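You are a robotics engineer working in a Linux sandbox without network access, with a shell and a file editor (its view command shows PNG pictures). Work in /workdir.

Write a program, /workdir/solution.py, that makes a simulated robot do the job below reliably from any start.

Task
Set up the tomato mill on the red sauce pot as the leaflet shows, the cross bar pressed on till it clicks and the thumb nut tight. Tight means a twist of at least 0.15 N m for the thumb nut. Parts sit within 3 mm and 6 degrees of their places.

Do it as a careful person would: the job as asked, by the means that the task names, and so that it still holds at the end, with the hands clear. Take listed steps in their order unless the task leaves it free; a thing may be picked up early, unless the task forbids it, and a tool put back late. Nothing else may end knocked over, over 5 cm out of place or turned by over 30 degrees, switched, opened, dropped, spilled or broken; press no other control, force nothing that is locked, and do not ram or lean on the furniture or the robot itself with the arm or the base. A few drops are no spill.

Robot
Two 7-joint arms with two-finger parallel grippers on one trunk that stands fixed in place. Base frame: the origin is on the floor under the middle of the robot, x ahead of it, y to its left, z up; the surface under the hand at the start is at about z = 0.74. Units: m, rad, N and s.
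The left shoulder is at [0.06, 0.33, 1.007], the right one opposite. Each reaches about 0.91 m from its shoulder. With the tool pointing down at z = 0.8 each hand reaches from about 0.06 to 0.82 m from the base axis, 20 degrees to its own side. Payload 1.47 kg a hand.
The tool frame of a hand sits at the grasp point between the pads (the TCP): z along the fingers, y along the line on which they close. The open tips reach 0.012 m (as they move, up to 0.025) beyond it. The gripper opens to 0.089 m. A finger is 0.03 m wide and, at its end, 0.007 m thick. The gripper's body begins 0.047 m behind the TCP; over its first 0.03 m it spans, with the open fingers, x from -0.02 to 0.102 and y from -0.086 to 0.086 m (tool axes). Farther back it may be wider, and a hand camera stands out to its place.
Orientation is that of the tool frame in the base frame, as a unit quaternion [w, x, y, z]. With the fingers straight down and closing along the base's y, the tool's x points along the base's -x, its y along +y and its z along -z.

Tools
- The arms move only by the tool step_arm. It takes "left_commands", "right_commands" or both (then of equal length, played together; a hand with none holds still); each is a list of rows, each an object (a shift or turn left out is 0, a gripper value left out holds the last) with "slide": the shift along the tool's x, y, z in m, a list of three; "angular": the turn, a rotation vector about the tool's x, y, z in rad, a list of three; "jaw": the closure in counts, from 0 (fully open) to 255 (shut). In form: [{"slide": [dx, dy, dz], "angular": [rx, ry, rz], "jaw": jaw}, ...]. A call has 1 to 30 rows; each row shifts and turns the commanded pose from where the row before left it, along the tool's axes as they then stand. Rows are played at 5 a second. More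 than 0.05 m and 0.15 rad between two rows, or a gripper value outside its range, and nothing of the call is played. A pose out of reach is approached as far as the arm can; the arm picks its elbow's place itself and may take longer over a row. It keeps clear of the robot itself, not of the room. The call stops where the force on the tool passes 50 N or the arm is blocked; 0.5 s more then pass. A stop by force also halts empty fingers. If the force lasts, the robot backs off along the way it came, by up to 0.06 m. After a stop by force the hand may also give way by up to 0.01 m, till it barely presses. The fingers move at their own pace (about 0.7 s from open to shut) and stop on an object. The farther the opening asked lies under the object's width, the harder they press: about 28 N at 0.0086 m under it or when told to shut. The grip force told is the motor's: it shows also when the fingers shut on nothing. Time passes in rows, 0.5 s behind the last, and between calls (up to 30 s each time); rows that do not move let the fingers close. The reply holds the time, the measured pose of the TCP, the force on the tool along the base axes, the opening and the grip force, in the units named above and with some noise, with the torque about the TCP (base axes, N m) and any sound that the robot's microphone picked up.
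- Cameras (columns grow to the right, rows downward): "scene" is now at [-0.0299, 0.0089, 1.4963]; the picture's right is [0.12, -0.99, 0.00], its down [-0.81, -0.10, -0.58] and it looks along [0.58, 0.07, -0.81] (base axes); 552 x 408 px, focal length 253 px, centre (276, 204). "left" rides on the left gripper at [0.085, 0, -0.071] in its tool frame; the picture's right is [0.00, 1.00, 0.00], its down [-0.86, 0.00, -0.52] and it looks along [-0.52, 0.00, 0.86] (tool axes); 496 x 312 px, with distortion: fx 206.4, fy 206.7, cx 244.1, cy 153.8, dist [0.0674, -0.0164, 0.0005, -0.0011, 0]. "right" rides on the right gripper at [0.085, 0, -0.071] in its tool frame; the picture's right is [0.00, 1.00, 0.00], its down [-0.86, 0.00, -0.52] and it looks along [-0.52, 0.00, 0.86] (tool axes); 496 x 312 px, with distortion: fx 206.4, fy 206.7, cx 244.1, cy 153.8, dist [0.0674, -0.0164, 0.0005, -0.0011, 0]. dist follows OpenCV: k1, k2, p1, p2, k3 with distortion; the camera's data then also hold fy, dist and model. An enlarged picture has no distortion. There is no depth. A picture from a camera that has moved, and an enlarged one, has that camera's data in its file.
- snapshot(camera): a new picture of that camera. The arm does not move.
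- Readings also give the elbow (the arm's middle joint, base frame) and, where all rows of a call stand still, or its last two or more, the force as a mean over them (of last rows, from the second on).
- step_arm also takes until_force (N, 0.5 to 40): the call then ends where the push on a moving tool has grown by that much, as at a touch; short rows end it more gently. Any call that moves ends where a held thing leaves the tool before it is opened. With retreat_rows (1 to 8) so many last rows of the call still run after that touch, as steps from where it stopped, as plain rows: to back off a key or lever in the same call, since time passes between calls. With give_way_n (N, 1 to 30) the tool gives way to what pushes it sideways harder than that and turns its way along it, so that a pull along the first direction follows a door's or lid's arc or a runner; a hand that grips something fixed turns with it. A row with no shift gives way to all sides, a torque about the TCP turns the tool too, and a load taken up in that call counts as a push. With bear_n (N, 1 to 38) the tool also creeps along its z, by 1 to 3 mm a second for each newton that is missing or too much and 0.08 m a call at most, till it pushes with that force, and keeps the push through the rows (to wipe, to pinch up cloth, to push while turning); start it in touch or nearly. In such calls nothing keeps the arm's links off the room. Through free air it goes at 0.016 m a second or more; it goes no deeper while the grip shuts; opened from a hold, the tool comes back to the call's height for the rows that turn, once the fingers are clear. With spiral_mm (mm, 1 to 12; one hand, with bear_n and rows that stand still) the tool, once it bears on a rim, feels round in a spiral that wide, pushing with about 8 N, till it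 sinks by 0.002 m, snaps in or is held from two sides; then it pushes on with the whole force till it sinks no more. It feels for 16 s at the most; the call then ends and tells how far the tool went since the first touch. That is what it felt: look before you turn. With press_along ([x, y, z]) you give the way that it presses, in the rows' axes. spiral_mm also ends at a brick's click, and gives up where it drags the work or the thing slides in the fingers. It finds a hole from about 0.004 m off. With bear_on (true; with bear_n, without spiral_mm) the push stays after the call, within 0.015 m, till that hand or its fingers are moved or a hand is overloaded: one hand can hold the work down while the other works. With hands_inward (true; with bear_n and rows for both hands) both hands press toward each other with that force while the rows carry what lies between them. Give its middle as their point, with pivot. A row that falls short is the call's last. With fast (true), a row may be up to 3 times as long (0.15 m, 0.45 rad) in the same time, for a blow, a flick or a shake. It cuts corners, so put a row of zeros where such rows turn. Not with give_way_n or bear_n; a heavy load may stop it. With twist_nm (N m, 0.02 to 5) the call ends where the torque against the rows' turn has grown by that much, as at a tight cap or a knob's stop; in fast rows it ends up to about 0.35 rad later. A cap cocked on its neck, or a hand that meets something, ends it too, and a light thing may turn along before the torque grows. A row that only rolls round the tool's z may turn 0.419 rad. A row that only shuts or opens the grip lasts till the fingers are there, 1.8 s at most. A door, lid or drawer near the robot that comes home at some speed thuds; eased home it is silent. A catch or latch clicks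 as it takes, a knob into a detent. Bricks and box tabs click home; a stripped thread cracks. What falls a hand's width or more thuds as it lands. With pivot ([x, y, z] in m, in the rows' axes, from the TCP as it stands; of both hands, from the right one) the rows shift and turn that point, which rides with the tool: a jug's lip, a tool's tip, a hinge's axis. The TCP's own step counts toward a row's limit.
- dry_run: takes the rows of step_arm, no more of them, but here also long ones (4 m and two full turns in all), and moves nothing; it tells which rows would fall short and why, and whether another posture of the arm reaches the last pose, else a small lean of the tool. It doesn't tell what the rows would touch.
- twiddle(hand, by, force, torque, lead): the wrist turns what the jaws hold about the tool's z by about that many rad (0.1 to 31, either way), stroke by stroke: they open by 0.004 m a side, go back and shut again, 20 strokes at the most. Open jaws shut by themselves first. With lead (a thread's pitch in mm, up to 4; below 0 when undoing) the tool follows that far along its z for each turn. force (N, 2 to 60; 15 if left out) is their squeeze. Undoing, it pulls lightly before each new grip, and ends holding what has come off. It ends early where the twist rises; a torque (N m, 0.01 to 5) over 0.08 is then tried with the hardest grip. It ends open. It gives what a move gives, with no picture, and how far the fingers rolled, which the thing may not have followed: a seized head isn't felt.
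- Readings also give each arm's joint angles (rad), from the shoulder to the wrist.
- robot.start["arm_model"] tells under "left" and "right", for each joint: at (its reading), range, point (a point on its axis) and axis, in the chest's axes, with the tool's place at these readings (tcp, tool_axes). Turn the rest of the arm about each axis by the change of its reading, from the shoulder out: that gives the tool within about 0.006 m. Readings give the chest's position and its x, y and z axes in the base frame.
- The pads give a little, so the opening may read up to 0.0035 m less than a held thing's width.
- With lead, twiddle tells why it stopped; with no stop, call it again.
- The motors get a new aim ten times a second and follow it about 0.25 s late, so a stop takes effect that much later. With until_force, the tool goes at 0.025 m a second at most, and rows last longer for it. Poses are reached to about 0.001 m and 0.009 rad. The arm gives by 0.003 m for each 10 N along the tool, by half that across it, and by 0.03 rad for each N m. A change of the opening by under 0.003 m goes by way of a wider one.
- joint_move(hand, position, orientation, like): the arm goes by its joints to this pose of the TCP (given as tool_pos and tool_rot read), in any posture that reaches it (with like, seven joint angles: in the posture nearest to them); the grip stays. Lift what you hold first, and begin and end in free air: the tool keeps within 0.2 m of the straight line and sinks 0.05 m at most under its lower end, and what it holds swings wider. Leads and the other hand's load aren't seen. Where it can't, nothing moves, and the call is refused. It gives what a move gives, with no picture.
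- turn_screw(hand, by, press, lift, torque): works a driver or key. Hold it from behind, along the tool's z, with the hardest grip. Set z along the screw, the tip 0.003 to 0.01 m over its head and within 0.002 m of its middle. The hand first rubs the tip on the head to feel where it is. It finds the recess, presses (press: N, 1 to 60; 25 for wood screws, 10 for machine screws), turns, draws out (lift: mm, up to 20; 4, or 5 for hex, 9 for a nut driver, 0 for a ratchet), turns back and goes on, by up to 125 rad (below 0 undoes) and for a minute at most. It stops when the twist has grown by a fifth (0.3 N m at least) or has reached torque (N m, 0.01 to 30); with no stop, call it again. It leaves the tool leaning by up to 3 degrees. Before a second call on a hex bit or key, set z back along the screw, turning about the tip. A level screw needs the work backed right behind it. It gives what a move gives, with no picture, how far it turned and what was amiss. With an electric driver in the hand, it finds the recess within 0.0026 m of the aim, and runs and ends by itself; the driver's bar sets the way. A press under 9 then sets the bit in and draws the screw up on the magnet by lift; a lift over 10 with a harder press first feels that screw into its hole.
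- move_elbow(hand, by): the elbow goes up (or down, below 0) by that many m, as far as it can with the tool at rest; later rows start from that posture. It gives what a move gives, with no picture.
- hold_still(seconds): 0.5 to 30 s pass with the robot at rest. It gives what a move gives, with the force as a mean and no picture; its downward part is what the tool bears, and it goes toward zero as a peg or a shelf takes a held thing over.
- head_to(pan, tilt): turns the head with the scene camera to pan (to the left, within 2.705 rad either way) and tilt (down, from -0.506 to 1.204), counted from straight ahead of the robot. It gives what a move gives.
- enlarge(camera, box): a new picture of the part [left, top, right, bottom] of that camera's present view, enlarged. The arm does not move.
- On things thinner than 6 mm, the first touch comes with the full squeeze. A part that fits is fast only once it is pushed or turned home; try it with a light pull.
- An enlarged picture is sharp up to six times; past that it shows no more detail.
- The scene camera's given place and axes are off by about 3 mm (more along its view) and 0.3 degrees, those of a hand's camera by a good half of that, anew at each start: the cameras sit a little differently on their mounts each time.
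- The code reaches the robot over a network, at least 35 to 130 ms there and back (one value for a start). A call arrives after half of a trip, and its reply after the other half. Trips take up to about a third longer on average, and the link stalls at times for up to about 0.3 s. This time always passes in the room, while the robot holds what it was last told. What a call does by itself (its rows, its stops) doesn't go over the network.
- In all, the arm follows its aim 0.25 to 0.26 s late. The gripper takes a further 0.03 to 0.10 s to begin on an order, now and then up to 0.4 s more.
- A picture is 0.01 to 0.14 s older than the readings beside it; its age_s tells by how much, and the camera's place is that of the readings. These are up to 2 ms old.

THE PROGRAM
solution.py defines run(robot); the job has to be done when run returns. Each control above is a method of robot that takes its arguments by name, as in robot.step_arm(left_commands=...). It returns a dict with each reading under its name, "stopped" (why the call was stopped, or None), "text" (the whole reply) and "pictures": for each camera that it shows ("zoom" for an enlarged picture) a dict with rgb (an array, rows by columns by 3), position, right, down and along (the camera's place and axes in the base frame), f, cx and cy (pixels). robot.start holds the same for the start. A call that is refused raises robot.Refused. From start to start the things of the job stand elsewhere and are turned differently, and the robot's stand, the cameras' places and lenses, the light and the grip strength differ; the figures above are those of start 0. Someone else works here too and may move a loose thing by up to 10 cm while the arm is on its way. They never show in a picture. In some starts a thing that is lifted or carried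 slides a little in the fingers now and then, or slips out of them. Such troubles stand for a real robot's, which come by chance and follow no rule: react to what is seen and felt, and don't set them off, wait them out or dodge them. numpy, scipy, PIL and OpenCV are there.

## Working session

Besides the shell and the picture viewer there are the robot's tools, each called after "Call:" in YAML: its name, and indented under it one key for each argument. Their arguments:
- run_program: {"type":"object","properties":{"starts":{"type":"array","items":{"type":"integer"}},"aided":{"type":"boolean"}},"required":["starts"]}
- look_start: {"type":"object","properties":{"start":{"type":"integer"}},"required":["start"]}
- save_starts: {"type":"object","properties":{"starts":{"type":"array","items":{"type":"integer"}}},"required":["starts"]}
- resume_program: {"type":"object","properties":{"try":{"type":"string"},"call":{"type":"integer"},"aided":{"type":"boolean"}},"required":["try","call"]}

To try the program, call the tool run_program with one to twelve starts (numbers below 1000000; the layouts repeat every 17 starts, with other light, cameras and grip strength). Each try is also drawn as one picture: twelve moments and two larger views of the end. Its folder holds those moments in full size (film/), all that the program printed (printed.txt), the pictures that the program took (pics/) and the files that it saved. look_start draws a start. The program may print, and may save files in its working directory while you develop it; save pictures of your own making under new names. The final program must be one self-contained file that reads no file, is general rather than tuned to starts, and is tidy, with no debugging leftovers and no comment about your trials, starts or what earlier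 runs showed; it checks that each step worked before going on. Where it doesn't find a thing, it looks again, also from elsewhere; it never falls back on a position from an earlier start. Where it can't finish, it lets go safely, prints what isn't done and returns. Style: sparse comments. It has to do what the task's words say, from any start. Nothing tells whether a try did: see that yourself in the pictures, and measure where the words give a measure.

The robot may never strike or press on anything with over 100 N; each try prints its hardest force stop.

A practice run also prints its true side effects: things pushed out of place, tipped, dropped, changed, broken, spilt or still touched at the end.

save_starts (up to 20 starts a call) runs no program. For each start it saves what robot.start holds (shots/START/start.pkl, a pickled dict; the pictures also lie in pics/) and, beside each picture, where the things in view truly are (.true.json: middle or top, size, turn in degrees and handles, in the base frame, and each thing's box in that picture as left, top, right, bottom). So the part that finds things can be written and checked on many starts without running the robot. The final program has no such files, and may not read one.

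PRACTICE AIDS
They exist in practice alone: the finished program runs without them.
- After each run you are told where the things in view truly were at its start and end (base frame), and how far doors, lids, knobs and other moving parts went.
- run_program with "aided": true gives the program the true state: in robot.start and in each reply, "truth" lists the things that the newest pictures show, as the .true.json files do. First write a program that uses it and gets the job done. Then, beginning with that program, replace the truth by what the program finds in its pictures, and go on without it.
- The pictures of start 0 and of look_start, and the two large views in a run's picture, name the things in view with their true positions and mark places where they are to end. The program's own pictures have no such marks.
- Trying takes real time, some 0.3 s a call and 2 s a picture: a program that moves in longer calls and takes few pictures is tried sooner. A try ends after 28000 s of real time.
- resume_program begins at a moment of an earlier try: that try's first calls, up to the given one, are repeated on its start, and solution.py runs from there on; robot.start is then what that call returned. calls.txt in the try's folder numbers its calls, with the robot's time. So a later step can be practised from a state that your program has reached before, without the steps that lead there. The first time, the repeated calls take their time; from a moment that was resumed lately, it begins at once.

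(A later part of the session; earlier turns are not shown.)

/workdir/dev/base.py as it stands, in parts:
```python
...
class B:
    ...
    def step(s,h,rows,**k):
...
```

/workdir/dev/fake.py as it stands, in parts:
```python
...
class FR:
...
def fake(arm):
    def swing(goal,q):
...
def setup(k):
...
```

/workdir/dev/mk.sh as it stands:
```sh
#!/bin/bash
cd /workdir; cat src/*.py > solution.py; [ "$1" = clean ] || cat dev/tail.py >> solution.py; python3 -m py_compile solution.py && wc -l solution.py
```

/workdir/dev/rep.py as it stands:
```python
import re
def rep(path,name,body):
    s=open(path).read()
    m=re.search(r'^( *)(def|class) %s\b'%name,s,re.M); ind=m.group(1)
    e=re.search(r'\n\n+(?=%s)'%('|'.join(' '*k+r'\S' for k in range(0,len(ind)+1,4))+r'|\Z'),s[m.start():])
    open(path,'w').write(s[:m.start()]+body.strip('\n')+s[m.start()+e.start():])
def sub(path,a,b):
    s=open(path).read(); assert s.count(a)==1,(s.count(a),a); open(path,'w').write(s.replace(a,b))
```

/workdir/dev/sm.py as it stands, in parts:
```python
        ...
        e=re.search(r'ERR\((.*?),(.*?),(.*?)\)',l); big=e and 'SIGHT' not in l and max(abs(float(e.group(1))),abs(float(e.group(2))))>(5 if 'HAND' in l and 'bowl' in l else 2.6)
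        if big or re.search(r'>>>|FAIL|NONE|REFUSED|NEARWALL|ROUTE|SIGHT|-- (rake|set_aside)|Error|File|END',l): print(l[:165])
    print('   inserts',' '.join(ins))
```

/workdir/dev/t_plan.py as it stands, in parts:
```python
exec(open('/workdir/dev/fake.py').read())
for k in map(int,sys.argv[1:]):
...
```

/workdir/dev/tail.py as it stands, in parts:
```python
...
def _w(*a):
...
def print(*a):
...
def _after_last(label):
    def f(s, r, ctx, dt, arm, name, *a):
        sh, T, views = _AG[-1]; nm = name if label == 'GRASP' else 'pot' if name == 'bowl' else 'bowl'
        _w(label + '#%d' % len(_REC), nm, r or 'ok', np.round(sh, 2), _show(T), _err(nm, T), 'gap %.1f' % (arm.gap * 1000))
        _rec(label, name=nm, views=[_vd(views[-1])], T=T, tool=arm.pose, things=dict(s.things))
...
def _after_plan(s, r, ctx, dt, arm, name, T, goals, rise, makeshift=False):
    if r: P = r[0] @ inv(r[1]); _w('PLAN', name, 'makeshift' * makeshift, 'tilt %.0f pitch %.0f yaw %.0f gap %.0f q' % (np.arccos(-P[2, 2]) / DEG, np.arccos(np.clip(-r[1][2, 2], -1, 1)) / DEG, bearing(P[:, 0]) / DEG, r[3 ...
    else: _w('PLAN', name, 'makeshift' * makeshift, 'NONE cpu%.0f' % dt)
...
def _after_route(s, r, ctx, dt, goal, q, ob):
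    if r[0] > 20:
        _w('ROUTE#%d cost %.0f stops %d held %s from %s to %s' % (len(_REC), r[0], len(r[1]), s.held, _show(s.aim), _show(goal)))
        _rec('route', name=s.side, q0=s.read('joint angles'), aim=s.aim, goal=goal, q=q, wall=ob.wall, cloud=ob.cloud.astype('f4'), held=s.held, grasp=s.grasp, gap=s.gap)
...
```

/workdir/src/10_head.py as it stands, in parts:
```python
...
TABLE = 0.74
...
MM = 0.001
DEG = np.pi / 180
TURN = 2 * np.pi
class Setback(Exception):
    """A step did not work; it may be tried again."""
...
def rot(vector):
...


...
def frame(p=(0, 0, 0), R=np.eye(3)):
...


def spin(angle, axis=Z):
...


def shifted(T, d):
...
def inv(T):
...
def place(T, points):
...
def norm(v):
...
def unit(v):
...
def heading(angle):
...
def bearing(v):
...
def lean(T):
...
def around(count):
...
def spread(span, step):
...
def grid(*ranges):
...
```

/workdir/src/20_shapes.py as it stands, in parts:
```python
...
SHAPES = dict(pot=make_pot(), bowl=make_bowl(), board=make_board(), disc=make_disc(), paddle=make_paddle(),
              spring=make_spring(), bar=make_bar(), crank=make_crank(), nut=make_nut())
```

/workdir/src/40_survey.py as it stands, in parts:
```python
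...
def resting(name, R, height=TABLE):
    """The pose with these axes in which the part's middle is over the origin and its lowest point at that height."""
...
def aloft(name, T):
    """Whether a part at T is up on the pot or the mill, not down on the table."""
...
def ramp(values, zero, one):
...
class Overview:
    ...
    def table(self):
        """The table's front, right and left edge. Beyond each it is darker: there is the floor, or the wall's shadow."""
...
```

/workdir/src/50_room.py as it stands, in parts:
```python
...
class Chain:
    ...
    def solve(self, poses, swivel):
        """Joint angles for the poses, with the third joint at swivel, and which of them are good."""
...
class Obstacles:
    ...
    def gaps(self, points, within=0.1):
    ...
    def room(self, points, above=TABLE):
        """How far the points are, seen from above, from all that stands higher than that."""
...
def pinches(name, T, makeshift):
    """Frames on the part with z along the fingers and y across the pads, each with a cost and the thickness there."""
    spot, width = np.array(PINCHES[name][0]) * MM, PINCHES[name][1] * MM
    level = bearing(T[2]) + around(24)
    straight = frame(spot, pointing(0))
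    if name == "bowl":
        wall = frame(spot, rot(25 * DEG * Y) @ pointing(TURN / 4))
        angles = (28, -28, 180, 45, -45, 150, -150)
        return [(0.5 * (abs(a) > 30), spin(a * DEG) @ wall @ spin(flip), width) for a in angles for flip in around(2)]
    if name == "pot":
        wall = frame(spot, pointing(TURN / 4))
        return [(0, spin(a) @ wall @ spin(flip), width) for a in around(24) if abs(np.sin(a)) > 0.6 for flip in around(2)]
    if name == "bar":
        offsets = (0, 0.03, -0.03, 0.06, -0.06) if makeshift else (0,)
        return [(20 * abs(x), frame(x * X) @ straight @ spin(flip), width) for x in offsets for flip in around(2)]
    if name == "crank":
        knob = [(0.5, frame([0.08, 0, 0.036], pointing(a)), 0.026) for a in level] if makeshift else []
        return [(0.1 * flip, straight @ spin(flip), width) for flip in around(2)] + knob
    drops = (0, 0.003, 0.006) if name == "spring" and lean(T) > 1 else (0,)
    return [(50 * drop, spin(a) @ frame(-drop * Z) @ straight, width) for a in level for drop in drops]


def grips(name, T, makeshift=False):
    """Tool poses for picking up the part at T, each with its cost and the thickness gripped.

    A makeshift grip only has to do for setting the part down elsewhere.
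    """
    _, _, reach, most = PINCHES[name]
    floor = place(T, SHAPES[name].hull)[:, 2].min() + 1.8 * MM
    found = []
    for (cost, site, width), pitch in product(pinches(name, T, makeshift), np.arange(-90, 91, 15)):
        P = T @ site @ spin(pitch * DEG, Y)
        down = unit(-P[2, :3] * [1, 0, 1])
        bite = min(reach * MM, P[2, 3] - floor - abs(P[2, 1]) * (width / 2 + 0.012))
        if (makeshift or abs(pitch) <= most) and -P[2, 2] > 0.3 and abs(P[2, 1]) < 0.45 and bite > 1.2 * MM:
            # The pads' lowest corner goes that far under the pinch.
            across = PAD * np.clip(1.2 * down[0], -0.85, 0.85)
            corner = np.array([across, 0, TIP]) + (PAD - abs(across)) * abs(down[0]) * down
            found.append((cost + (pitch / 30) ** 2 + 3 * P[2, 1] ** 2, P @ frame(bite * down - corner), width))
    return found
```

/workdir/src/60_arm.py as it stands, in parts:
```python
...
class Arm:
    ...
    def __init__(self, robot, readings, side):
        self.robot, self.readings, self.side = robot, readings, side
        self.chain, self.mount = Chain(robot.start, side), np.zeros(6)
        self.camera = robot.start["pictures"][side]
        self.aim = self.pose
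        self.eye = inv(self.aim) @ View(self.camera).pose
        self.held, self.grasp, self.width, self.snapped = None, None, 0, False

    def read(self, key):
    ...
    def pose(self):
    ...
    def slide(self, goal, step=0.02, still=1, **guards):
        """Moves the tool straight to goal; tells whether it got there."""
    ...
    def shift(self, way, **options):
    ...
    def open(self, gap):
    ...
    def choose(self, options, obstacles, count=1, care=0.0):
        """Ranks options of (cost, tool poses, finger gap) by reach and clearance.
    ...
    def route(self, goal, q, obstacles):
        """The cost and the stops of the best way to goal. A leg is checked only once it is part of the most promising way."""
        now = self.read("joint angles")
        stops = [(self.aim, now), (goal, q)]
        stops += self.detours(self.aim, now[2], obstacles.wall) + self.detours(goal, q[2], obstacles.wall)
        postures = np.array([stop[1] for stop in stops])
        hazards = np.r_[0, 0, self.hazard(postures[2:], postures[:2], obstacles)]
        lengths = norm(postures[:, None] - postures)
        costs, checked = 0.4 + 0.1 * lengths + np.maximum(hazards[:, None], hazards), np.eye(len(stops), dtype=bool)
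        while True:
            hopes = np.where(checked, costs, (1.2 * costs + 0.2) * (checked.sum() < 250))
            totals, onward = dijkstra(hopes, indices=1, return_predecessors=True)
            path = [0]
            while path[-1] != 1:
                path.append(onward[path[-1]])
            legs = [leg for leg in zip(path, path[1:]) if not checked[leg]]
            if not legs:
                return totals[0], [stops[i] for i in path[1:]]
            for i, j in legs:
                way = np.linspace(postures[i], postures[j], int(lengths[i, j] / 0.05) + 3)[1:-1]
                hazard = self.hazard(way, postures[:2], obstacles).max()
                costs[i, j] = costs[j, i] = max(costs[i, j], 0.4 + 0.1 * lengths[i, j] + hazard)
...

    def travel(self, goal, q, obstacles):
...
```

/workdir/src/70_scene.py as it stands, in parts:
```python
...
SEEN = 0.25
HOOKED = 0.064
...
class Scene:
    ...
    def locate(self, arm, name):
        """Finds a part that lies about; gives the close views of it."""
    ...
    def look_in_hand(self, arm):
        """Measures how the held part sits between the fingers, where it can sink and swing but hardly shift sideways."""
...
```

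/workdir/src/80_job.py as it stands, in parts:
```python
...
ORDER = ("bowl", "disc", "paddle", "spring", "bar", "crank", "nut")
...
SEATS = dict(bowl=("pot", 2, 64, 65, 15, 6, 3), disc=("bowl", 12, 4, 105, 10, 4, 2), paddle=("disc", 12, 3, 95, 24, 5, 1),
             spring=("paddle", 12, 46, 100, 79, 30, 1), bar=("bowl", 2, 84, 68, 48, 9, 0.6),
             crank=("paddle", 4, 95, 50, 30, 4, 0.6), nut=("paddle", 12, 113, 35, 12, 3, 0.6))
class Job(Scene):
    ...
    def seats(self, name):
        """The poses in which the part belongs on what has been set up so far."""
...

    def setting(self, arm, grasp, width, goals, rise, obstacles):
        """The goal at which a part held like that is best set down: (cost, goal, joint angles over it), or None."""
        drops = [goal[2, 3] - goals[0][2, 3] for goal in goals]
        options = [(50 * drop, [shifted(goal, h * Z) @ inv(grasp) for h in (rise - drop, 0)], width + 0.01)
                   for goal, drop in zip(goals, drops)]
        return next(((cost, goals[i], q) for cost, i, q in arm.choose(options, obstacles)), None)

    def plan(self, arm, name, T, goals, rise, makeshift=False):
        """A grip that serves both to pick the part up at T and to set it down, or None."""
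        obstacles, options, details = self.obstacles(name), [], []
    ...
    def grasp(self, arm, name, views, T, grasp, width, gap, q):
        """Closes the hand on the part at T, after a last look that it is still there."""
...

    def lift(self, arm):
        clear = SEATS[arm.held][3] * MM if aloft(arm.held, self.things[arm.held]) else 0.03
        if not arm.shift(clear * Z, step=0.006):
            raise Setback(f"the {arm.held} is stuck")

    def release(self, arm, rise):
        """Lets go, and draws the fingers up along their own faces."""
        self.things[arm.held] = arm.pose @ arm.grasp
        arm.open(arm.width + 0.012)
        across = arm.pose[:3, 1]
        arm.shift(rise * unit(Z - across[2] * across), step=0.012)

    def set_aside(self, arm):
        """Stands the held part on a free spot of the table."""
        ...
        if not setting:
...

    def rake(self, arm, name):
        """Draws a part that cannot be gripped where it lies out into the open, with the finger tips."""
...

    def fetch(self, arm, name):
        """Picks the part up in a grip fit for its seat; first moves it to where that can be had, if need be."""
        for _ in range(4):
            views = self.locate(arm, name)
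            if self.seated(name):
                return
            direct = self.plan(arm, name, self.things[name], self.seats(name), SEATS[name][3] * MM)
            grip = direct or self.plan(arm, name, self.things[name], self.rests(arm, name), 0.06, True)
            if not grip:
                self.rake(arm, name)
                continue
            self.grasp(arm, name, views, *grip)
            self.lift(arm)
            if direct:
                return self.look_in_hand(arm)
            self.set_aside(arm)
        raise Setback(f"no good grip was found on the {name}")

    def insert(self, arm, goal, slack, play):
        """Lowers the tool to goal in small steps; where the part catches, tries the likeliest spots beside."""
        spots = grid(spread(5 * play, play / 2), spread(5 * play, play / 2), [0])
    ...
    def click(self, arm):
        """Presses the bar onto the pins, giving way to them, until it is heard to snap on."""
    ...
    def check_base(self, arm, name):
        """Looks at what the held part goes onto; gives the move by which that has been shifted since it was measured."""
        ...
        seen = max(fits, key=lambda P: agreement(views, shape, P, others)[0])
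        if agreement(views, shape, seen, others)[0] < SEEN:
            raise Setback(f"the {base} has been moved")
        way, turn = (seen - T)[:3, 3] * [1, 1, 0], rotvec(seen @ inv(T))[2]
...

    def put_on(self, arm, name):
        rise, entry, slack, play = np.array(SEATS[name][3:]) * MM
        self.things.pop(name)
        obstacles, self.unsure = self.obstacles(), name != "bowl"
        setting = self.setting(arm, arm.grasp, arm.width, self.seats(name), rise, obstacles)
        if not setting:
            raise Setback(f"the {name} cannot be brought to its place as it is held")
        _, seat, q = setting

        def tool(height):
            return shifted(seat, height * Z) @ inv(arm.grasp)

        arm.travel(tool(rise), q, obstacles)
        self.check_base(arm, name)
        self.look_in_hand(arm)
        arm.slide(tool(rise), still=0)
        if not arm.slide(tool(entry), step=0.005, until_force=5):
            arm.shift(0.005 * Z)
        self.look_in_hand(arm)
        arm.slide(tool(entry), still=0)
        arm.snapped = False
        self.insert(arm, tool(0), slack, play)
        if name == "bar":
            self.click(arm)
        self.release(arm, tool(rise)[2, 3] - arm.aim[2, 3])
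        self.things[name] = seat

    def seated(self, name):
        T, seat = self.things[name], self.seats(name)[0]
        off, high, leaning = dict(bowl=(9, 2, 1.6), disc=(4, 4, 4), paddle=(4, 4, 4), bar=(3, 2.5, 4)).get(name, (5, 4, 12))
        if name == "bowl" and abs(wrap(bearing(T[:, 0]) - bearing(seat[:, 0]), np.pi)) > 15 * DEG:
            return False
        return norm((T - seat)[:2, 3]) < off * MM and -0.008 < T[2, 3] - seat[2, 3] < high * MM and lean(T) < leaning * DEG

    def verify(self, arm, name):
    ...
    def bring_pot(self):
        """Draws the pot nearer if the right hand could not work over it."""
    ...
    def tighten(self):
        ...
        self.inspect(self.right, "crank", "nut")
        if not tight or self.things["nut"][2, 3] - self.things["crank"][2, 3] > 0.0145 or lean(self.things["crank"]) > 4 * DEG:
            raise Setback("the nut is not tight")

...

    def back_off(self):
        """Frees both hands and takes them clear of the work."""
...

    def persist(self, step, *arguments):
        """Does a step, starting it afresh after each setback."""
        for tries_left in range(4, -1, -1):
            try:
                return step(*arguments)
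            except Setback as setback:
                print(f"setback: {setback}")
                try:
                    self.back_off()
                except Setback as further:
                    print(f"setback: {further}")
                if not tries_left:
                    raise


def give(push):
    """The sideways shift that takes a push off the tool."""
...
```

```bash
cd /workdir; export OMP_NUM_THREADS=1 OPENBLAS_NUM_THREADS=1; python3 - <<'E'
exec(open('dev/rep.py').read())
J='src/80_job.py'
sub('src/60_arm.py','checked.sum() < 250','checked.sum() < 400')
sub('src/60_arm.py','self.held, self.grasp, self.width, self.snapped = None, None, 0, False','self.held, self.grasp, self.taken, self.width, self.snapped = None, None, None, 0, False')
sub('src/50_room.py','np.arange(-90, 91, 15)','np.arange(-150, 151, 15)')
sub(J,'others)[0] < SEEN:\n            raise Setback(f"the {base}','others)[0] < 1.3 * SEEN:\n            raise Setback(f"the {base}')
rep(J,'rests','''
    def rests(self, arm, name, R=np.eye(3), spare=0):
        """Poses for the part, tipped by R, on a free and handy spot of the table, and on so many less handy ones."""
        obstacles, hull = self.obstacles(name), SHAPES[name].hull @ R.T
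        spots = grid(np.arange(self.table[0] + 0.08, 0.7, 0.03), np.arange(self.wall + 0.17, self.table[2] - 0.13, 0.03),
                     [TABLE - hull[:, 2].min()])
        out = norm((spots - arm.chain.shoulder)[:, :2])
        costs = (ramp(obstacles.room(spots, TABLE + 0.03), 0.14, 0.04) + ramp(abs(out - 0.45), 0.1, 0.25)
                 + 0.5 * norm((spots - self.things[name][:3, 3])[:, :2]))
        ranked = []
        for yaw in np.pi + spread(1.2, 0.4) if name == "bowl" else around(8):
            points = spots[:, None] + hull[::len(hull) // 60] @ rot(yaw * Z).T
            free = np.minimum(obstacles.room(points), points[..., 0] - self.table[0]).min(1)
            cost = costs + 2 * ramp(free, 0.04, 0.01) + 9 * (free < 0.01)
            for _ in range(1 + spare):
                spot = spots[cost.argmin()]
                ranked.append((cost.min(), frame(spot, rot(yaw * Z) @ R)))
                cost = cost + 9 * (norm(spots - spot) < 0.08)
        return [T for cost, T in ranked if cost < min(entry[0] for entry in ranked) + 0.7 + 0.4 * spare]

    def stopovers(self, arm, name):
        """Sets of poses in which to put the part down for a new grip. A nut that lies on its top goes by way of its side."""
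        yield self.rests(arm, name)
        yield self.rests(arm, name, spare=3)
        if name == "nut" and lean(self.things[name]) > 2:
            yield [T @ spin(a) for T in self.rests(arm, name, rot(X * TURN / 4)) for a in around(24)]
''')
rep(J,'setting','''
    def setting(self, arm, grasp, width, goals, rise, obstacles):
        """The goal at which a part held like that is best set down: (cost, goal, joint angles over it), or None."""
        lowest = goals[0][2, 3]
        goals = [goal for goal in goals if goal[2, :3] @ grasp[2, :3] < 0.1 and abs(goal[2, :3] @ grasp[1, :3]) < 0.6]
        options = [(50 * (goal[2, 3] - lowest), [shifted(goal, h * Z) @ inv(grasp) for h in (lowest + rise - goal[2, 3], 0)],
                    width + 0.01) for goal in goals]
        return next(((cost, goals[i], q) for cost, i, q in arm.choose(options, obstacles)), None)
''')
rep(J,'lift','''
    def lift(self, arm):
        name, rise = arm.held, SEATS[arm.held][3] * MM
        if not aloft(name, self.things[name]):
            arm.shift(0.03 * Z, step=0.006)
        elif not arm.shift(rise * Z, step=0.005, until_force=9 if name == "bowl" else 5):
            self.release(arm, rise)
            raise Setback(f"the {name} is stuck")
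        arm.taken = arm.aim, arm.read("joint angles")
''')
rep(J,'set_aside','''
    def put_down(self, arm, depth):
        """Lowers the held part until it touches, and lets go."""
        if arm.shift((0.015 - depth) * Z, step=0.005, until_force=5):
            arm.shift(-0.016 * Z, step=0.0015, until_force=4)
        self.release(arm, 0.07)

    def set_aside(self, arm):
        """Puts the held part on a free spot of the table, or else back where it was."""
        obstacles = self.obstacles(arm.held)
        settings = (self.setting(arm, arm.grasp, arm.width, goals, 0.06, obstacles) for goals in self.stopovers(arm, arm.held))
        stops = ((shifted(rest, 0.06 * Z) @ inv(arm.grasp), q) for _, rest, q in filter(None, settings))
        arm.travel(*next(stops, arm.taken), obstacles)
        self.put_down(arm, 0.06)
''')
rep(J,'fetch','''
    def fetch(self, arm, name):
        """Picks the part up in a grip fit for its seat; first moves it to where that can be had, if need be."""
        for _ in range(5):
            views = self.locate(arm, name)
            if self.seated(name):
                return
            direct = self.plan(arm, name, self.things[name], self.seats(name), SEATS[name][3] * MM)
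            others = (self.plan(arm, name, self.things[name], goals, 0.06, True) for goals in self.stopovers(arm, name))
            grip = direct or next(filter(None, others), None)
            if not grip:
                self.rake(arm, name)
                continue
            self.grasp(arm, name, views, *grip)
            self.lift(arm)
            if direct:
                return self.look_in_hand(arm)
            self.set_aside(arm)
        raise Setback(f"no good grip was found on the {name}")
''')
rep(J,'insert','''
    def insert(self, arm, goal, slack, play, tries):
        """Lowers the tool to goal in small steps, and tells whether it got there.

        Each time the part catches, the likeliest spot beside is tried.
        """
        spots = grid(spread(5 * play, play / 2), spread(5 * play, play / 2), [0])
        likely = (1 + (norm(spots) / (2 * play)) ** 2) ** -2.0
        spot = here = goal[:3, 3] * [1, 1, 0]
        ledge, free = np.inf, arm.read("mean force")
        while tries:
            push, height = arm.read("wrist_force") - free, arm.pose[2, 3] - goal[2, 3]
            pressing = push[2] > 2.5 + abs(free[2])
            if height < slack and (pressing or arm.aim[2, 3] < goal[2, 3] - 3.9 * MM):
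                return True
            if pressing:
                if height < ledge - 0.003:
                    chance, ledge, centre = likely, height, spot
                chance = chance * (1 - 0.9 * np.exp(-0.5 * (norm(spots + centre - here) / play) ** 2))
                spot, tries = centre + spots[chance.argmax()], tries - 1
                arm.shift((arm.pose[2, 3] + 0.004 - arm.aim[2, 3]) * Z, still=0)
                arm.shift(spot - here - 1.5 * MM * Z, still=0)
            else:
                here = arm.pose[:3, 3] * [1, 1, 0]
                spot = here + 2 * give(push) if give(push).any() else spot
                arm.shift(0.5 * (spot - here) - (1.4 if min(height, abs(height - ledge)) < 0.003 else 2.5) * MM * Z, still=0)
        return False
''')
rep(J,'put_on','''
    def put_on(self, arm, name):
        rise, entry, slack, play = np.array(SEATS[name][3:]) * MM
        obstacles, self.unsure = self.obstacles(name), name != "bowl"
        setting = self.setting(arm, arm.grasp, arm.width, self.seats(name), rise, obstacles)
        if not setting:
            raise Setback(f"the {name} cannot be brought to its place as it is held")
        _, seat, q = setting

        def tool(height):
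            return shifted(seat, height * Z) @ inv(arm.grasp)

        arm.travel(tool(rise), q, obstacles)
        del self.things[name]
        for tries in (10, 24):
            seat = self.check_base(arm, name) @ seat
            self.look_in_hand(arm)
            arm.slide(tool(rise), still=0)
            if not arm.slide(tool(entry), step=0.005, until_force=5):
                arm.shift(0.005 * Z)
            self.look_in_hand(arm)
            arm.slide(tool(entry), still=3)
            arm.snapped = False
            home = self.insert(arm, tool(0), slack, play, tries)
            if home:
                break
            arm.shift((tool(rise)[2, 3] - arm.aim[2, 3]) * Z, step=0.005)
        else:
            raise Setback(f"the {name} does not go into its place")
        if name == "bar":
            self.click(arm)
        self.release(arm, tool(rise)[2, 3] - arm.aim[2, 3])
        self.things[name] = seat
''')
sub(J,'''            home = self.insert(arm, tool(0), slack, play, tries)
            if home:
''','''            if self.insert(arm, tool(0), slack, play, tries):
''')
rep(J,'back_off','''
    def back_off(self, arm):
        """Frees the hand and takes it clear of the work."""
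        if arm.held in ("pot", *self.fitted) or not arm.held and arm.read("grasp_force") > 5 and arm.gap > 0.002:
            arm.open(arm.gap + 0.012)
        try:
            if arm.pose[2, 3] < 1.0:
                arm.aim = arm.pose
                sideways = arm.pose[2, 2] > -0.4 and not arm.held
                arm.shift(-0.06 * arm.pose[:3, 2] if sideways else np.clip(0.985 - arm.pose[2, 3], 0.02, 0.13) * Z, step=0.008)
            if arm.held:
                self.things[arm.held] = arm.pose @ arm.grasp
                self.set_aside(arm)
        except Setback as setback:
            print(f"setback: {setback}")
            if arm.held:
                self.put_down(arm, arm.pose[2, 3] - TABLE)
''')
rep(J,'persist','''
    def persist(self, step, *arguments):
        """Does a step, starting it afresh after each setback."""
        for tries_left in range(4, -1, -1):
            try:
                return step(*arguments)
            except Setback as setback:
                print(f"setback: {setback}")
                self.back_off(self.right)
                self.back_off(self.left)
                if not tries_left:
                    raise
''')
E
awk '/-- tighten/,/-- centre/' runs/030_start38/log.txt | cut -c1-330 | sed 's/M\[[^]]*\]//'
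```

```text
688 -- tighten call 459
    #460 step_arm r t691.0 p[510.9, 41.7, 965.3] F[1.0, 0.2, -0.1]  gap 40.0 q3 0.07 
    #461 joint_move r t692.3 p[511.4, 41.4, 1000.5] F[0.7, -0.2, 0.7]  gap 40.0 q3 0.08 
    #462 joint_move r t694.1 p[573.7, 37.6, 988.1] F[0.1, -0.4, -0.6]  gap 40.0 q3 0.02 
    #463 step_arm r t696.6 p[573.0, 37.5, 952.5] F[0.8, 0.1, 0.3]  gap 40.0 q3 0.02 
    #464 step_arm l t697.9 p[300.2, 420.1, 1279.8] F[0.3, 0.3, -0.1]  gap 0.1 q3 0.00 
    #465 joint_move l t701.5 p[497.6, 172.0, 947.0] F[-0.3, -0.2, 0.2]  gap 0.1 q3 0.00 
    #466 step_arm l t704.8 p[528.6, 119.8, 942.2] F[0.7, -0.1, 0.3]  gap 0.1 q3 0.08 
    #467 twiddle r t744.7 p[573.6, 36.6, 952.1] F[0.2, 0.2, -0.1]  gap 38.7 q3 -0.27 ['fingers rolled: 12.008', 'strokes: 5']
    #468 twiddle r t793.3 p[573.5, 37.1, 951.0] F[-0.2, 0.6, 0.7]  gap 38.5 q3 -0.13 ['fingers rolled: 12.008', 'strokes: 5']
    #469 twiddle r t840.8 p[572.2, 37.1, 949.9] F[-0.9, 0.3, 0.5]  gap 39.2 q3 -0.02 ['fingers rolled: 12.008', 'strokes: 5']
    #470 twiddle r t887.2 p[572.4, 36.1, 949.5] F[0.4, -0.5, -1.8]  gap 37.2 q3 0.13 ['fingers rolled: 8.186', 'strokes: 5', 'stopped: it turns too hard, or the strokes slip, at about 0.23 N m']
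    #471 twiddle r t899.1 p[572.2, 36.3, 949.8] F[-0.1, -0.6, -0.5]  gap 38.9 q3 0.07 ['fingers rolled: 0.192', 'strokes: 2', 'stopped: the twist at the wrist rose to the torque asked for']
    #472 step_arm r t900.5 p[571.6, 36.0, 989.4] F[0.5, -0.5, -0.5]  gap 38.9 q3 0.07 
    #473 step_arm l t902.6 p[497.2, 171.8, 946.9] F[-0.1, -0.5, 0.2]  gap 0.1 q3 -0.00 
    #474 joint_move l t906.2 p[299.5, 420.0, 1280.3] F[-0.3, -0.7, -0.4]  gap 0.1 q3 0.00 
    #475 joint_move r t909.1 p[533.4, 31.7, 1005.4] F[-0.1, 0.1, 0.0]  gap 38.9 q3 -0.04 
    #478 joint_move r t913.6 p[564.9, -38.9, 984.7] F[0.5, -0.8, -0.6]  gap 38.9 q3 0.04 
914 MATCH#66 crank ok [0.6  0.76] (572.8,40.0,904.0) y138.4 l0.7 ERR(-0.8,1.6,-1.0) dy0.4 tilt1 cpu2 
914 MATCH#67 nut ok [0.59 0.64] (573.5,37.2,918.7) y-6.8 l2.2 ERR(0.4,-0.5,0.4) dy0.0 tilt1 cpu0 
914 >>> setback: the nut is not tight
914 -- back_off call 480
    #481 step_arm r t917.6 p[565.3, -38.9, 1005.6] F[-0.1, -0.5, -0.1]  gap 38.9 q3 0.03 
918 -- tighten call 481
    #482 joint_move r t919.5 p[573.2, 36.9, 982.7] F[0.5, -0.1, -0.2]  gap 38.9 q3 -0.03 
    #483 step_arm r t921.9 p[573.8, 37.5, 947.9] F[-0.4, -0.3, 0.4]  gap 38.9 q3 0.01 
    #484 step_arm l t923.0 p[299.9, 419.8, 1280.0] F[0.4, -0.3, 0.8]  gap 0.1 q3 0.01 
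    #485 joint_move l t926.6 p[535.5, 187.0, 947.1] F[0.3, 0.0, -0.1]  gap 0.1 q3 0.02 
    #486 step_arm l t930.0 p[551.0, 129.5, 941.4] F[0.1, 0.6, -0.4]  gap 0.1 q3 0.10 
    #487 twiddle r t942.3 p[574.0, 37.6, 947.9] F[-1.2, 0.4, 0.4]  gap 38.1 q3 -0.06 ['fingers rolled: 0.471', 'strokes: 2', 'stopped: the twist at the wrist rose to the torque asked for']
    #488 step_arm r t943.9 p[574.0, 37.6, 947.9] F[-0.1, 0.2, -0.2]  gap 40.1 q3 -0.06 
    #489 step_arm r t945.3 p[574.1, 37.7, 987.3] F[0.2, 0.8, 0.5]  gap 40.1 q3 -0.06 
    #490 step_arm l t947.7 p[536.1, 187.7, 946.8] F[-0.3, -0.6, -0.4]  gap 0.1 q3 0.03 
    #491 joint_move l t951.2 p[299.7, 420.6, 1279.8] F[-0.4, 0.2, 0.3]  gap 0.1 q3 0.00 
    #492 joint_move r t954.6 p[533.2, 32.2, 1005.3] F[-0.1, -0.9, 0.4]  gap 40.1 q3 -0.02 
    #495 joint_move r t959.2 p[564.9, -38.8, 984.7] F[0.2, 0.3, -0.3]  gap 40.1 q3 0.07 
959 MATCH#68 crank ok [0.54 0.83] (573.2,40.1,904.2) y124.7 l0.4 ERR(-0.4,1.7,-1.4) dy-0.3 tilt1 cpu2 
959 MATCH#69 nut ok [0.53 0.56] (573.9,37.7,918.0) y12.2 l2.2 ERR(-0.2,0.0,-0.3) dy0.0 tilt1 cpu0 
959 -- centre call 497
```

```bash
cd /workdir; export OMP_NUM_THREADS=1 OPENBLAS_NUM_THREADS=1; python3 - <<'E'
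exec(open('dev/rep.py').read())
J='src/80_job.py'
sub(J,'self.things["nut"][2, 3] - self.things["crank"][2, 3] > 0.0145 or','self.things["nut"][2, 3] > TABLE + HOOKED + 0.1165 or')
E
ls /tmp/things*.pkl | wc -l
cat > dev/t_odd.py <<'E'
exec(open('/workdir/dev/fake.py').read())
rng=np.random.default_rng(int(sys.argv[1]))
CASES=dict(nutU=('nut',rot(np.pi*X)),nutS=('nut',rot(np.pi/2*X)),crankS=('crank',rot(np.pi/2*X)),crankU=('crank',rot(155*DEG*Y)),padS=('paddle',None),barS=('bar',rot(np.pi/2*X)),discU=('disc',rot(160*DEG*X)),sprS=('spring',rot(np.pi/2*X)))
for k in map(int,sys.argv[3:]):
  for c in sys.argv[2].split(','):
    n,R=CASES[c]; j=setup(k); j.bring_pot()
    if R is None: R=rot(116*DEG*heading(rng.uniform(0,TURN)))
    for m in ORDER[:ORDER.index(n)]: j.things[m]=j.seats(m)[0]; j.fitted.append(m)
    p=place(j.things[n],SHAPES[n].centre)*[1,1,0]
    for _ in range(50):
        T=shifted(resting(n,rot(rng.uniform(0,TURN)*Z)@R),p+rng.normal(0,.03,3)*[1,1,0])
        if j.obstacles(n).gaps(place(T,SHAPES[n].hull)+.004*Z).min()>.002: break
    j.things[n]=T; out='L%d %s %s'%(k,c,np.round(T[:2,3],2)); t=time.time()
    def grasp(arm,name,views,T,G,w,gap,q):
        global out; arm.swing(T@inv(G),q); arm.held,arm.grasp,arm.width=name,G,w; out+=' | l%.0f tilt%.0f'%(lean(T)/DEG,np.arccos(-arm.pose[2,2])/DEG)
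    j.grasp=grasp; j.look_in_hand=lambda a:None; _r=j.rake
    def rake(*a):
        global out; out+=' rake'; _r(*a)
    j.rake=rake
    def pd(arm,d):
        global out; arm.shift(-d*Z); out+='>%.0f'%(np.arccos(-arm.pose[2,2])/DEG); j.release(arm,.07)
    j.put_down=pd
    try: j.fetch(j.right,n); out+=' OK'
    except Setback as e: out+=' '+str(e)
    print(out,'%.0fs'%(time.time()-t),flush=True)
E
(python3 dev/t_odd.py 1 nutU,nutS,crankS,padS,barS 0 3 5 > /tmp/o1.out 2>&1 &  python3 dev/t_odd.py 2 nutU,nutS,crankS,padS,sprS 7 9 13 > /tmp/o2.out 2>&1; wait); cat /tmp/o1.out /tmp/o2.out
```

```text
17
L0 nutU [ 0.57 -0.22] rake the nut lies where the hand cannot get at it 18s
L0 nutS [ 0.55 -0.25] rake the nut lies where the hand cannot get at it 34s
L0 crankS [ 0.39 -0.25] | l90 tilt60>30 | l0 tilt0 OK 2s
L0 padS [ 0.59 -0.4 ] | l116 tilt58>60 | l0 tilt0 OK 4s
L0 barS [ 0.44 -0.32] rake the bar lies where the hand cannot get at it 3s
L3 nutU [ 0.78 -0.35] rake the nut lies where the hand cannot get at it 24s
L3 nutS [ 0.78 -0.27] rake the nut lies where the hand cannot get at it 15s
/workdir/dev/t_odd.py:15: RuntimeWarning: invalid value encountered in arccos
  global out; arm.swing(T@inv(G),q); arm.held,arm.grasp,arm.width=name,G,w; out+=' | l%.0f tilt%.0f'%(lean(T)/DEG,np.arccos(-arm.pose[2,2])/DEG)
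L3 crankS [0.5  0.03] | l90 tilt60>30 | l0 tiltnan OK 14s
L3 padS [ 0.61 -0.41] rake the paddle lies where the hand cannot get at it 9s
L3 barS [ 0.64 -0.44] rake the bar lies where the hand cannot get at it 3s
L5 nutU [ 0.46 -0.24] rake the nut lies where the hand cannot get at it 19s
L5 nutS [ 0.43 -0.26] rake the nut lies where the hand cannot get at it 33s
L5 crankS [ 0.55 -0.09] | l90 tilt33>60 | l0 tilt0 OK 7s
L5 padS [ 0.58 -0.43] | l116 tilt58>60 | l0 tiltnan OK 6s
L5 barS [ 0.52 -0.35] rake the bar lies where the hand cannot get at it 3s
L7 nutU [ 0.79 -0.06] rake the nut lies where the hand cannot get at it 22s
L7 nutS [ 0.84 -0.06] rake the nut lies where the hand cannot get at it 11s
L7 crankS [ 0.66 -0.45] rake the crank lies where the hand cannot get at it 10s
L7 padS [ 0.31 -0.36] rake the paddle lies where the hand cannot get at it 7s
L7 sprS [ 0.54 -0.09] | l90 tilt60 OK 1s
L9 nutU [ 0.75 -0.24] rake the nut lies where the hand cannot get at it 8s
L9 nutS [ 0.74 -0.23] | l90 tilt60 OK 0s
L9 crankS [ 0.62 -0.47] | l90 tilt60>30 | l0 tilt0 OK 2s
L9 padS [ 0.67 -0.64] | l116 tilt30>90 | l0 tilt0 OK 8s
L9 sprS [ 0.52 -0.56] | l90 tilt45 OK 1s
L13 nutU [ 0.51 -0.02] rake the nut lies where the hand cannot get at it 15s
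L13 nutS [ 0.45 -0.08] rake the nut lies where the hand cannot get at it 30s
/workdir/dev/t_odd.py:15: RuntimeWarning: invalid value encountered in arccos
  global out; arm.swing(T@inv(G),q); arm.held,arm.grasp,arm.width=name,G,w; out+=' | l%.0f tilt%.0f'%(lean(T)/DEG,np.arccos(-arm.pose[2,2])/DEG)
L13 crankS [ 0.48 -0.25] | l90 tilt60>30 | l0 tiltnan OK 4s
L13 padS [ 0.44 -0.54] | l116 tilt56>60 | l0 tiltnan OK 5s
L13 sprS [ 0.62 -0.23] rake the spring lies where the hand cannot get at it 7s
```

```bash
cd /workdir; export OMP_NUM_THREADS=1 OPENBLAS_NUM_THREADS=1; python3 - <<'E'
exec(open('dev/rep.py').read())
J='src/80_job.py'
rep(J,'stopovers','''
    def stopovers(self, arm, name):
        """Sets of poses in which to put the part down for a new grip: upright, or else lying, best with its top towards the arm."""
        yield self.rests(arm, name)
        yield self.rests(arm, name, spare=3)
        T = self.things[name]
        if lean(T) > 1:
            overturned = lean(T) > 2.3
            lying = self.rests(arm, name, rot(X * TURN / 4) if overturned else T[:3, :3], 1)
            if overturned and name == "nut":
                lying = [shifted(P @ spin(roll), 0.01 * Z) for P in lying for roll in around(24)]
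            yield [P for P in lying if P[:2, 2] @ unit((arm.chain.shoulder - P[:3, 3])[:2]) > 0.7]
            yield lying
''')
sub(J,'arm.shift(-0.016 * Z, step=0.0015','arm.shift(-0.026 * Z, step=0.0015')
sub(J,'lowest = goals[0][2, 3]','lowest = min((goal[2, 3] for goal in goals), default=0)')
E
sed -i 's/np.arccos(-arm.pose\[2,2\])/np.arccos(min(1,-arm.pose[2,2]))/g' dev/t_odd.py
(python3 dev/t_odd.py 1 nutU,nutS,crankS,padS,crankU 0 3 5 > /tmp/o1.out 2>&1 &  python3 dev/t_odd.py 2 nutU,nutS,crankS,padS,sprS 7 9 13 > /tmp/o2.out 2>&1; wait); cat /tmp/o1.out /tmp/o2.out
```

```text
L0 nutU [ 0.57 -0.22] | l180 tilt60>30 | l90 tilt60 OK 10s
L0 nutS [ 0.55 -0.25] | l90 tilt30>30 | l90 tilt60 OK 19s
L0 crankS [ 0.39 -0.25] | l90 tilt60>30 | l0 tilt0 OK 4s
L0 padS [ 0.59 -0.4 ] | l116 tilt58>60 | l0 tilt0 OK 5s
L0 crankU [ 0.37 -0.19] rake the crank lies where the hand cannot get at it 19s
L3 nutU [ 0.78 -0.35] | l180 tilt60>30 | l90 tilt60 OK 14s
L3 nutS [ 0.78 -0.27] | l90 tilt30>30 | l90 tilt30>30 | l90 tilt30>30 | l90 tilt30>30 | l90 tilt30>30 no good grip was found on the nut 91s
L3 crankS [0.5  0.03] | l90 tilt60>30 | l0 tilt0 OK 16s
L3 padS [ 0.61 -0.41] | l116 tilt18>18 | l116 tilt58>60 | l0 tilt0 OK 16s
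L3 crankU [ 0.46 -0.04] rake the crank lies where the hand cannot get at it 21s
L5 nutU [ 0.43 -0.24] | l180 tilt60>30 | l90 tilt61 OK 12s
L5 nutS [ 0.44 -0.27] | l90 tilt60 OK 0s
L5 crankS [ 0.54 -0.15] | l90 tilt33>60 | l0 tilt0 OK 19s
L5 padS [ 0.57 -0.35] | l116 tilt30>30 | l116 tilt41>75 | l0 tilt0 OK 16s
L5 crankU [ 0.57 -0.13] rake the crank lies where the hand cannot get at it 14s
L7 nutU [ 0.79 -0.06] | l180 tilt60>30 | l90 tilt60 OK 14s
L7 nutS [ 0.84 -0.06] rake the nut lies where the hand cannot get at it 16s
L7 crankS [ 0.66 -0.45] | l90 tilt21>21 | l90 tilt60>30 | l0 tilt0 OK 13s
L7 padS [ 0.31 -0.36] rake the paddle lies where the hand cannot get at it 14s
L7 sprS [ 0.54 -0.09] | l90 tilt60 OK 1s
L9 nutU [ 0.75 -0.24] | l180 tilt60>30 | l90 tilt60 OK 45s
L9 nutS [ 0.74 -0.23] | l90 tilt60 OK 0s
L9 crankS [ 0.62 -0.47] | l90 tilt60>30 | l0 tilt0 OK 3s
L9 padS [ 0.67 -0.64] | l116 tilt30>90 | l0 tilt0 OK 12s
L9 sprS [ 0.52 -0.56] | l90 tilt45 OK 1s
L13 nutU [ 0.51 -0.02] | l180 tilt60>30 | l90 tilt60 OK 14s
L13 nutS [ 0.45 -0.08] | l90 tilt33>33 | l90 tilt60 OK 17s
L13 crankS [ 0.48 -0.25] | l90 tilt60>30 | l0 tilt0 OK 5s
L13 padS [ 0.44 -0.54] | l116 tilt56>60 | l0 tilt0 OK 7s
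L13 sprS [ 0.62 -0.23] rake the spring lies where the hand cannot get at it 15s
```

```bash
cd /workdir; export OMP_NUM_THREADS=1 OPENBLAS_NUM_THREADS=1; python3 - <<'E'
exec(open('dev/rep.py').read())
J='src/80_job.py'
rep(J,'stopovers','''
    def stopovers(self, arm, name):
        """Sets of poses in which to put the part down for a new grip: upright, or else lying where it can be had better."""
        upright = self.rests(arm, name, spare=3)
        yield self.rests(arm, name)
        yield upright
        T = self.things[name]
        if lean(T) > 1:
            overturned = lean(T) > 2.3
            lying = self.rests(arm, name, rot(X * TURN / 4) if overturned else T[:3, :3], 2)
            for P in sorted(lying, key=lambda P: P[:3, 2] @ unit(P[:3, 3] - arm.chain.shoulder))[:12]:
                if self.plan(arm, name, P, self.seats(name), SEATS[name][3] * MM) or self.plan(arm, name, P, upright, 0.06, True):
                    yield [shifted(P @ spin(roll), 0.01 * Z) for roll in around(24)] if overturned and name == "nut" else [P]
''')
rep(J,'set_aside','''
    def set_aside(self, arm, goals=()):
        """Puts the held part down at one of the goals, or on another free spot, or else back where it was."""
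        obstacles = self.obstacles(arm.held)
        setting = (self.setting(arm, arm.grasp, arm.width, goals, 0.06, obstacles)
                   or self.setting(arm, arm.grasp, arm.width, self.rests(arm, arm.held, spare=3), 0.06, obstacles))
        stop = (shifted(setting[1], 0.06 * Z) @ inv(arm.grasp), setting[2]) if setting else arm.taken
        arm.travel(*stop, obstacles)
        self.put_down(arm, 0.06)
''')
rep(J,'fetch','''
    def fetch(self, arm, name):
        """Picks the part up in a grip fit for its seat; first moves it to where that can be had, if need be."""
        for _ in range(5):
            views = self.locate(arm, name)
            if self.seated(name):
                return
            grip = self.plan(arm, name, self.things[name], self.seats(name), SEATS[name][3] * MM)
            if grip:
                self.pick(arm, name, views, grip)
                return self.look_in_hand(arm)
            for goals in self.stopovers(arm, name):
                grip = self.plan(arm, name, self.things[name], goals, 0.06, True)
                if grip:
                    self.pick(arm, name, views, grip)
                    self.set_aside(arm, goals)
                    break
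            else:
                self.rake(arm, name)
        raise Setback(f"no good grip was found on the {name}")
''')
rep(J,'lift','''
    def pick(self, arm, name, views, grip):
        self.grasp(arm, name, views, *grip)
        rise = SEATS[name][3] * MM
        if not aloft(name, self.things[name]):
            arm.shift(0.03 * Z, step=0.006)
        elif not arm.shift(rise * Z, step=0.005, until_force=9 if name == "bowl" else 5):
            self.release(arm, rise)
            raise Setback(f"the {name} is stuck")
        arm.taken = arm.aim, arm.read("joint angles")
''')
E
(python3 dev/t_odd.py 1 nutU,nutS,crankS,padS,crankU 0 3 5 > /tmp/o1.out 2>&1 &  python3 dev/t_odd.py 2 nutU,nutS,crankS,padS,sprS 7 9 13 > /tmp/o2.out 2>&1; wait); cat /tmp/o1.out /tmp/o2.out | grep -v crankU
```

```text
L0 nutU [ 0.57 -0.22] | l180 tilt60>30 | l90 tilt60 OK 12s
L0 nutS [ 0.55 -0.25] | l90 tilt33>33 | l90 tilt61 OK 24s
L0 crankS [ 0.39 -0.25] | l90 tilt60>30 | l0 tilt0 OK 4s
L0 padS [ 0.59 -0.4 ] | l116 tilt58>60 | l0 tilt0 OK 6s
L3 nutU [ 0.78 -0.35] | l180 tilt60>30 | l90 tilt60 OK 10s
L3 nutS [ 0.78 -0.27] | l90 tilt30>30 | l90 tilt60 OK 17s
L3 crankS [0.5  0.03] | l90 tilt60>30 | l0 tilt0 OK 17s
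L3 padS [ 0.61 -0.41] | l116 tilt18>18 | l116 tilt58>60 | l0 tilt0 OK 12s
L5 nutU [ 0.43 -0.24] | l180 tilt60>30 | l90 tilt61 OK 15s
L5 nutS [ 0.44 -0.27] | l90 tilt60 OK 0s
L5 crankS [ 0.54 -0.15] | l90 tilt33>60 | l0 tilt0 OK 20s
L5 padS [ 0.57 -0.35] | l116 tilt18>18 | l116 tilt58>60 | l0 tilt0 OK 39s
L7 nutU [ 0.79 -0.06] | l180 tilt60>30 | l90 tilt60 OK 11s
L7 nutS [ 0.84 -0.06] rake the nut lies where the hand cannot get at it 66s
L7 crankS [ 0.66 -0.45] | l90 tilt21>21 | l90 tilt61>30 | l0 tilt0 OK 15s
L7 padS [ 0.31 -0.36] rake the paddle lies where the hand cannot get at it 39s
L7 sprS [ 0.54 -0.09] | l90 tilt60 OK 1s
L9 nutU [ 0.75 -0.24] | l180 tilt60>30 | l90 tilt61 OK 30s
L9 nutS [ 0.74 -0.23] | l90 tilt60 OK 1s
L9 crankS [ 0.62 -0.47] | l90 tilt60>30 | l0 tilt0 OK 3s
L9 padS [ 0.67 -0.64] | l116 tilt30>90 | l0 tilt0 OK 12s
L9 sprS [ 0.52 -0.56] | l90 tilt45 OK 1s
L13 nutU [ 0.51 -0.02] | l180 tilt60>30 | l90 tilt60 OK 11s
L13 nutS [ 0.45 -0.08] | l90 tilt33>33 | l90 tilt61 OK 15s
L13 crankS [ 0.48 -0.25] | l90 tilt60>30 | l0 tilt0 OK 5s
L13 padS [ 0.44 -0.54] | l116 tilt56>60 | l0 tilt0 OK 6s
L13 sprS [ 0.62 -0.23] rake the spring lies where the hand cannot get at it 49s
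```

```bash
cd /workdir; export OMP_NUM_THREADS=1 OPENBLAS_NUM_THREADS=1; cat > /tmp/t.py <<'E'
exec(open('/workdir/dev/fake.py').read())
for k in (13,7):
    j=setup(k); print(k,{n:np.round(T[:2,3],2).tolist()+[round(bearing(T[:,0])/DEG)] for n,T in j.things.items()},np.round(j.table,2)); print(j.fixtures[:, :2].min(0))
rng=np.random.default_rng(0)
for k,n,R,p in ((13,'spring',rot(np.pi/2*X),(.62,-.23)),(7,'nut',rot(np.pi/2*X),(.84,-.06)),(7,'paddle',rot(116*DEG*X),(.33,-.36))):
    j=setup(k); j.bring_pot()
    for m in ORDER[:ORDER.index(n)]: j.things[m]=j.seats(m)[0]; j.fitted.append(m)
    for a in around(6):
        T=shifted(resting(n,rot(a*Z)@R),np.r_[p,0]); ob=j.obstacles(n)
        G=grips(n,T,True); o=[(c,[P@frame(-.07*Z),P,shifted(P,.03*Z)],w+.007) for c,P,w in G]
        r=j.right.choose(o,ob,5); q,good=j.right.chain.solve(np.array([x[1][1] for x in o]),0)
        print(k,n,round(a/DEG),'gap %.0f'%(1000*ob.gaps(place(T,SHAPES[n].hull)+.02*Z).min()),len(G),'ik',good.sum(),'ok',len(r),[int(np.arccos(-o[i][1][1][2,2])/DEG) for _,i,_ in r])
E
python3 /tmp/t.py
```

```text
13 {'pot': [0.65, -0.03, -95], 'bowl': [0.53, 0.35, -46], 'board': [0.65, -0.31, -123], 'disc': [0.36, -0.11, -16], 'paddle': [0.49, -0.52, -80], 'bar': [0.34, -0.4, -9], 'crank': [0.52, -0.24, -158], 'nut': [0.48, -0.09, -143], 'spring': [0.66, -0.31, -106]} [ 0.15 -0.58  0.53]
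[ 0.7727 -0.2298]
7 {'pot': [0.57, 0.04, -4], 'bowl': [0.62, 0.32, 40], 'board': [0.69, -0.24, -90], 'disc': [0.37, -0.19, 66], 'paddle': [0.35, -0.38, -48], 'bar': [0.49, -0.39, 10], 'crank': [0.73, -0.46, 138], 'nut': [0.8, -0.04, -124], 'spring': [0.53, -0.09, -158]} [ 0.15 -0.53  0.6 ]
[ 0.8829 -0.2623]
13 spring 0 gap 14 54 ik 54 ok 0 []
13 spring 60 gap 11 54 ik 42 ok 5 [29, 30, 29, 30, 29]
13 spring 120 gap 17 54 ik 42 ok 0 []
13 spring 180 gap 14 54 ik 54 ok 0 []
13 spring 240 gap 11 54 ik 42 ok 5 [60, 60, 60, 45, 45]
13 spring 300 gap 15 54 ik 42 ok 3 [60, 30, 29]
7 nut 0 gap 20 54 ik 0 ok 0 []
7 nut 60 gap 20 54 ik 8 ok 2 [33, 33]
7 nut 120 gap 20 54 ik 15 ok 5 [30, 29, 33, 33, 45]
7 nut 180 gap 20 54 ik 0 ok 0 []
7 nut 240 gap 20 54 ik 8 ok 2 [33, 33]
7 nut 300 gap 20 54 ik 17 ok 5 [60, 61, 45, 46, 46]
7 paddle 0 gap 20 76 ik 69 ok 5 [10, 10, 17, 17, 17]
7 paddle 60 gap 18 76 ik 61 ok 5 [43, 50, 29, 29, 38]
7 paddle 120 gap 20 76 ik 62 ok 5 [56, 57, 57, 41, 43]
7 paddle 180 gap 20 76 ik 64 ok 5 [56, 57, 41, 43, 43]
7 paddle 240 gap 12 76 ik 48 ok 5 [50, 29, 29, 38, 38]
7 paddle 300 gap 20 76 ik 48 ok 5 [10, 10, 17, 17, 4]
```

```bash
cd /workdir; export OMP_NUM_THREADS=1 OPENBLAS_NUM_THREADS=1; python3 - <<'E'
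exec(open('dev/rep.py').read())
sub('src/50_room.py','''    drops = (0, 0.003, 0.006) if name == "spring" and lean(T) > 1 else (0,)
    return [(50 * drop, spin(a) @ frame(-drop * Z) @ straight, width) for a in level for drop in drops]''','''    drops = (0, 0.003, 0.006) if name == "spring" and lean(T) > 1 else (0,)
    ends = [(4, frame(0.01 * Z) @ spin(a, X), 0.019) for a in (TURN / 4, -TURN / 4)] if name == "nut" and makeshift else []
    return [(50 * drop, spin(a) @ frame(-drop * Z) @ straight, width) for a in level for drop in drops] + ends''')
sub('dev/tail.py',"nm, r or 'ok', np.round(sh, 2)","nm, r if isinstance(r, Setback) else 'ok' if r is None or np.allclose(r, np.eye(4)) else 'MOVED', np.round(sh, 2)")
sub('dev/tail.py',"if r[0] > 20:","if r[0] > 6 or dt > 6:")
sub('dev/tail.py',"_w('ROUTE#%d cost %.0f stops %d held %s from %s to %s' % (len(_REC), r[0],","_w('ROUTE#%d cpu%.0f cost %.0f stops %d held %s from %s to %s' % (len(_REC), dt, r[0],")
sub('dev/sm.py',"r'>>>|FAIL|","r'>>>|MOVED|FAIL|")
E
dev/mk.sh
```

```text
1833 solution.py
```

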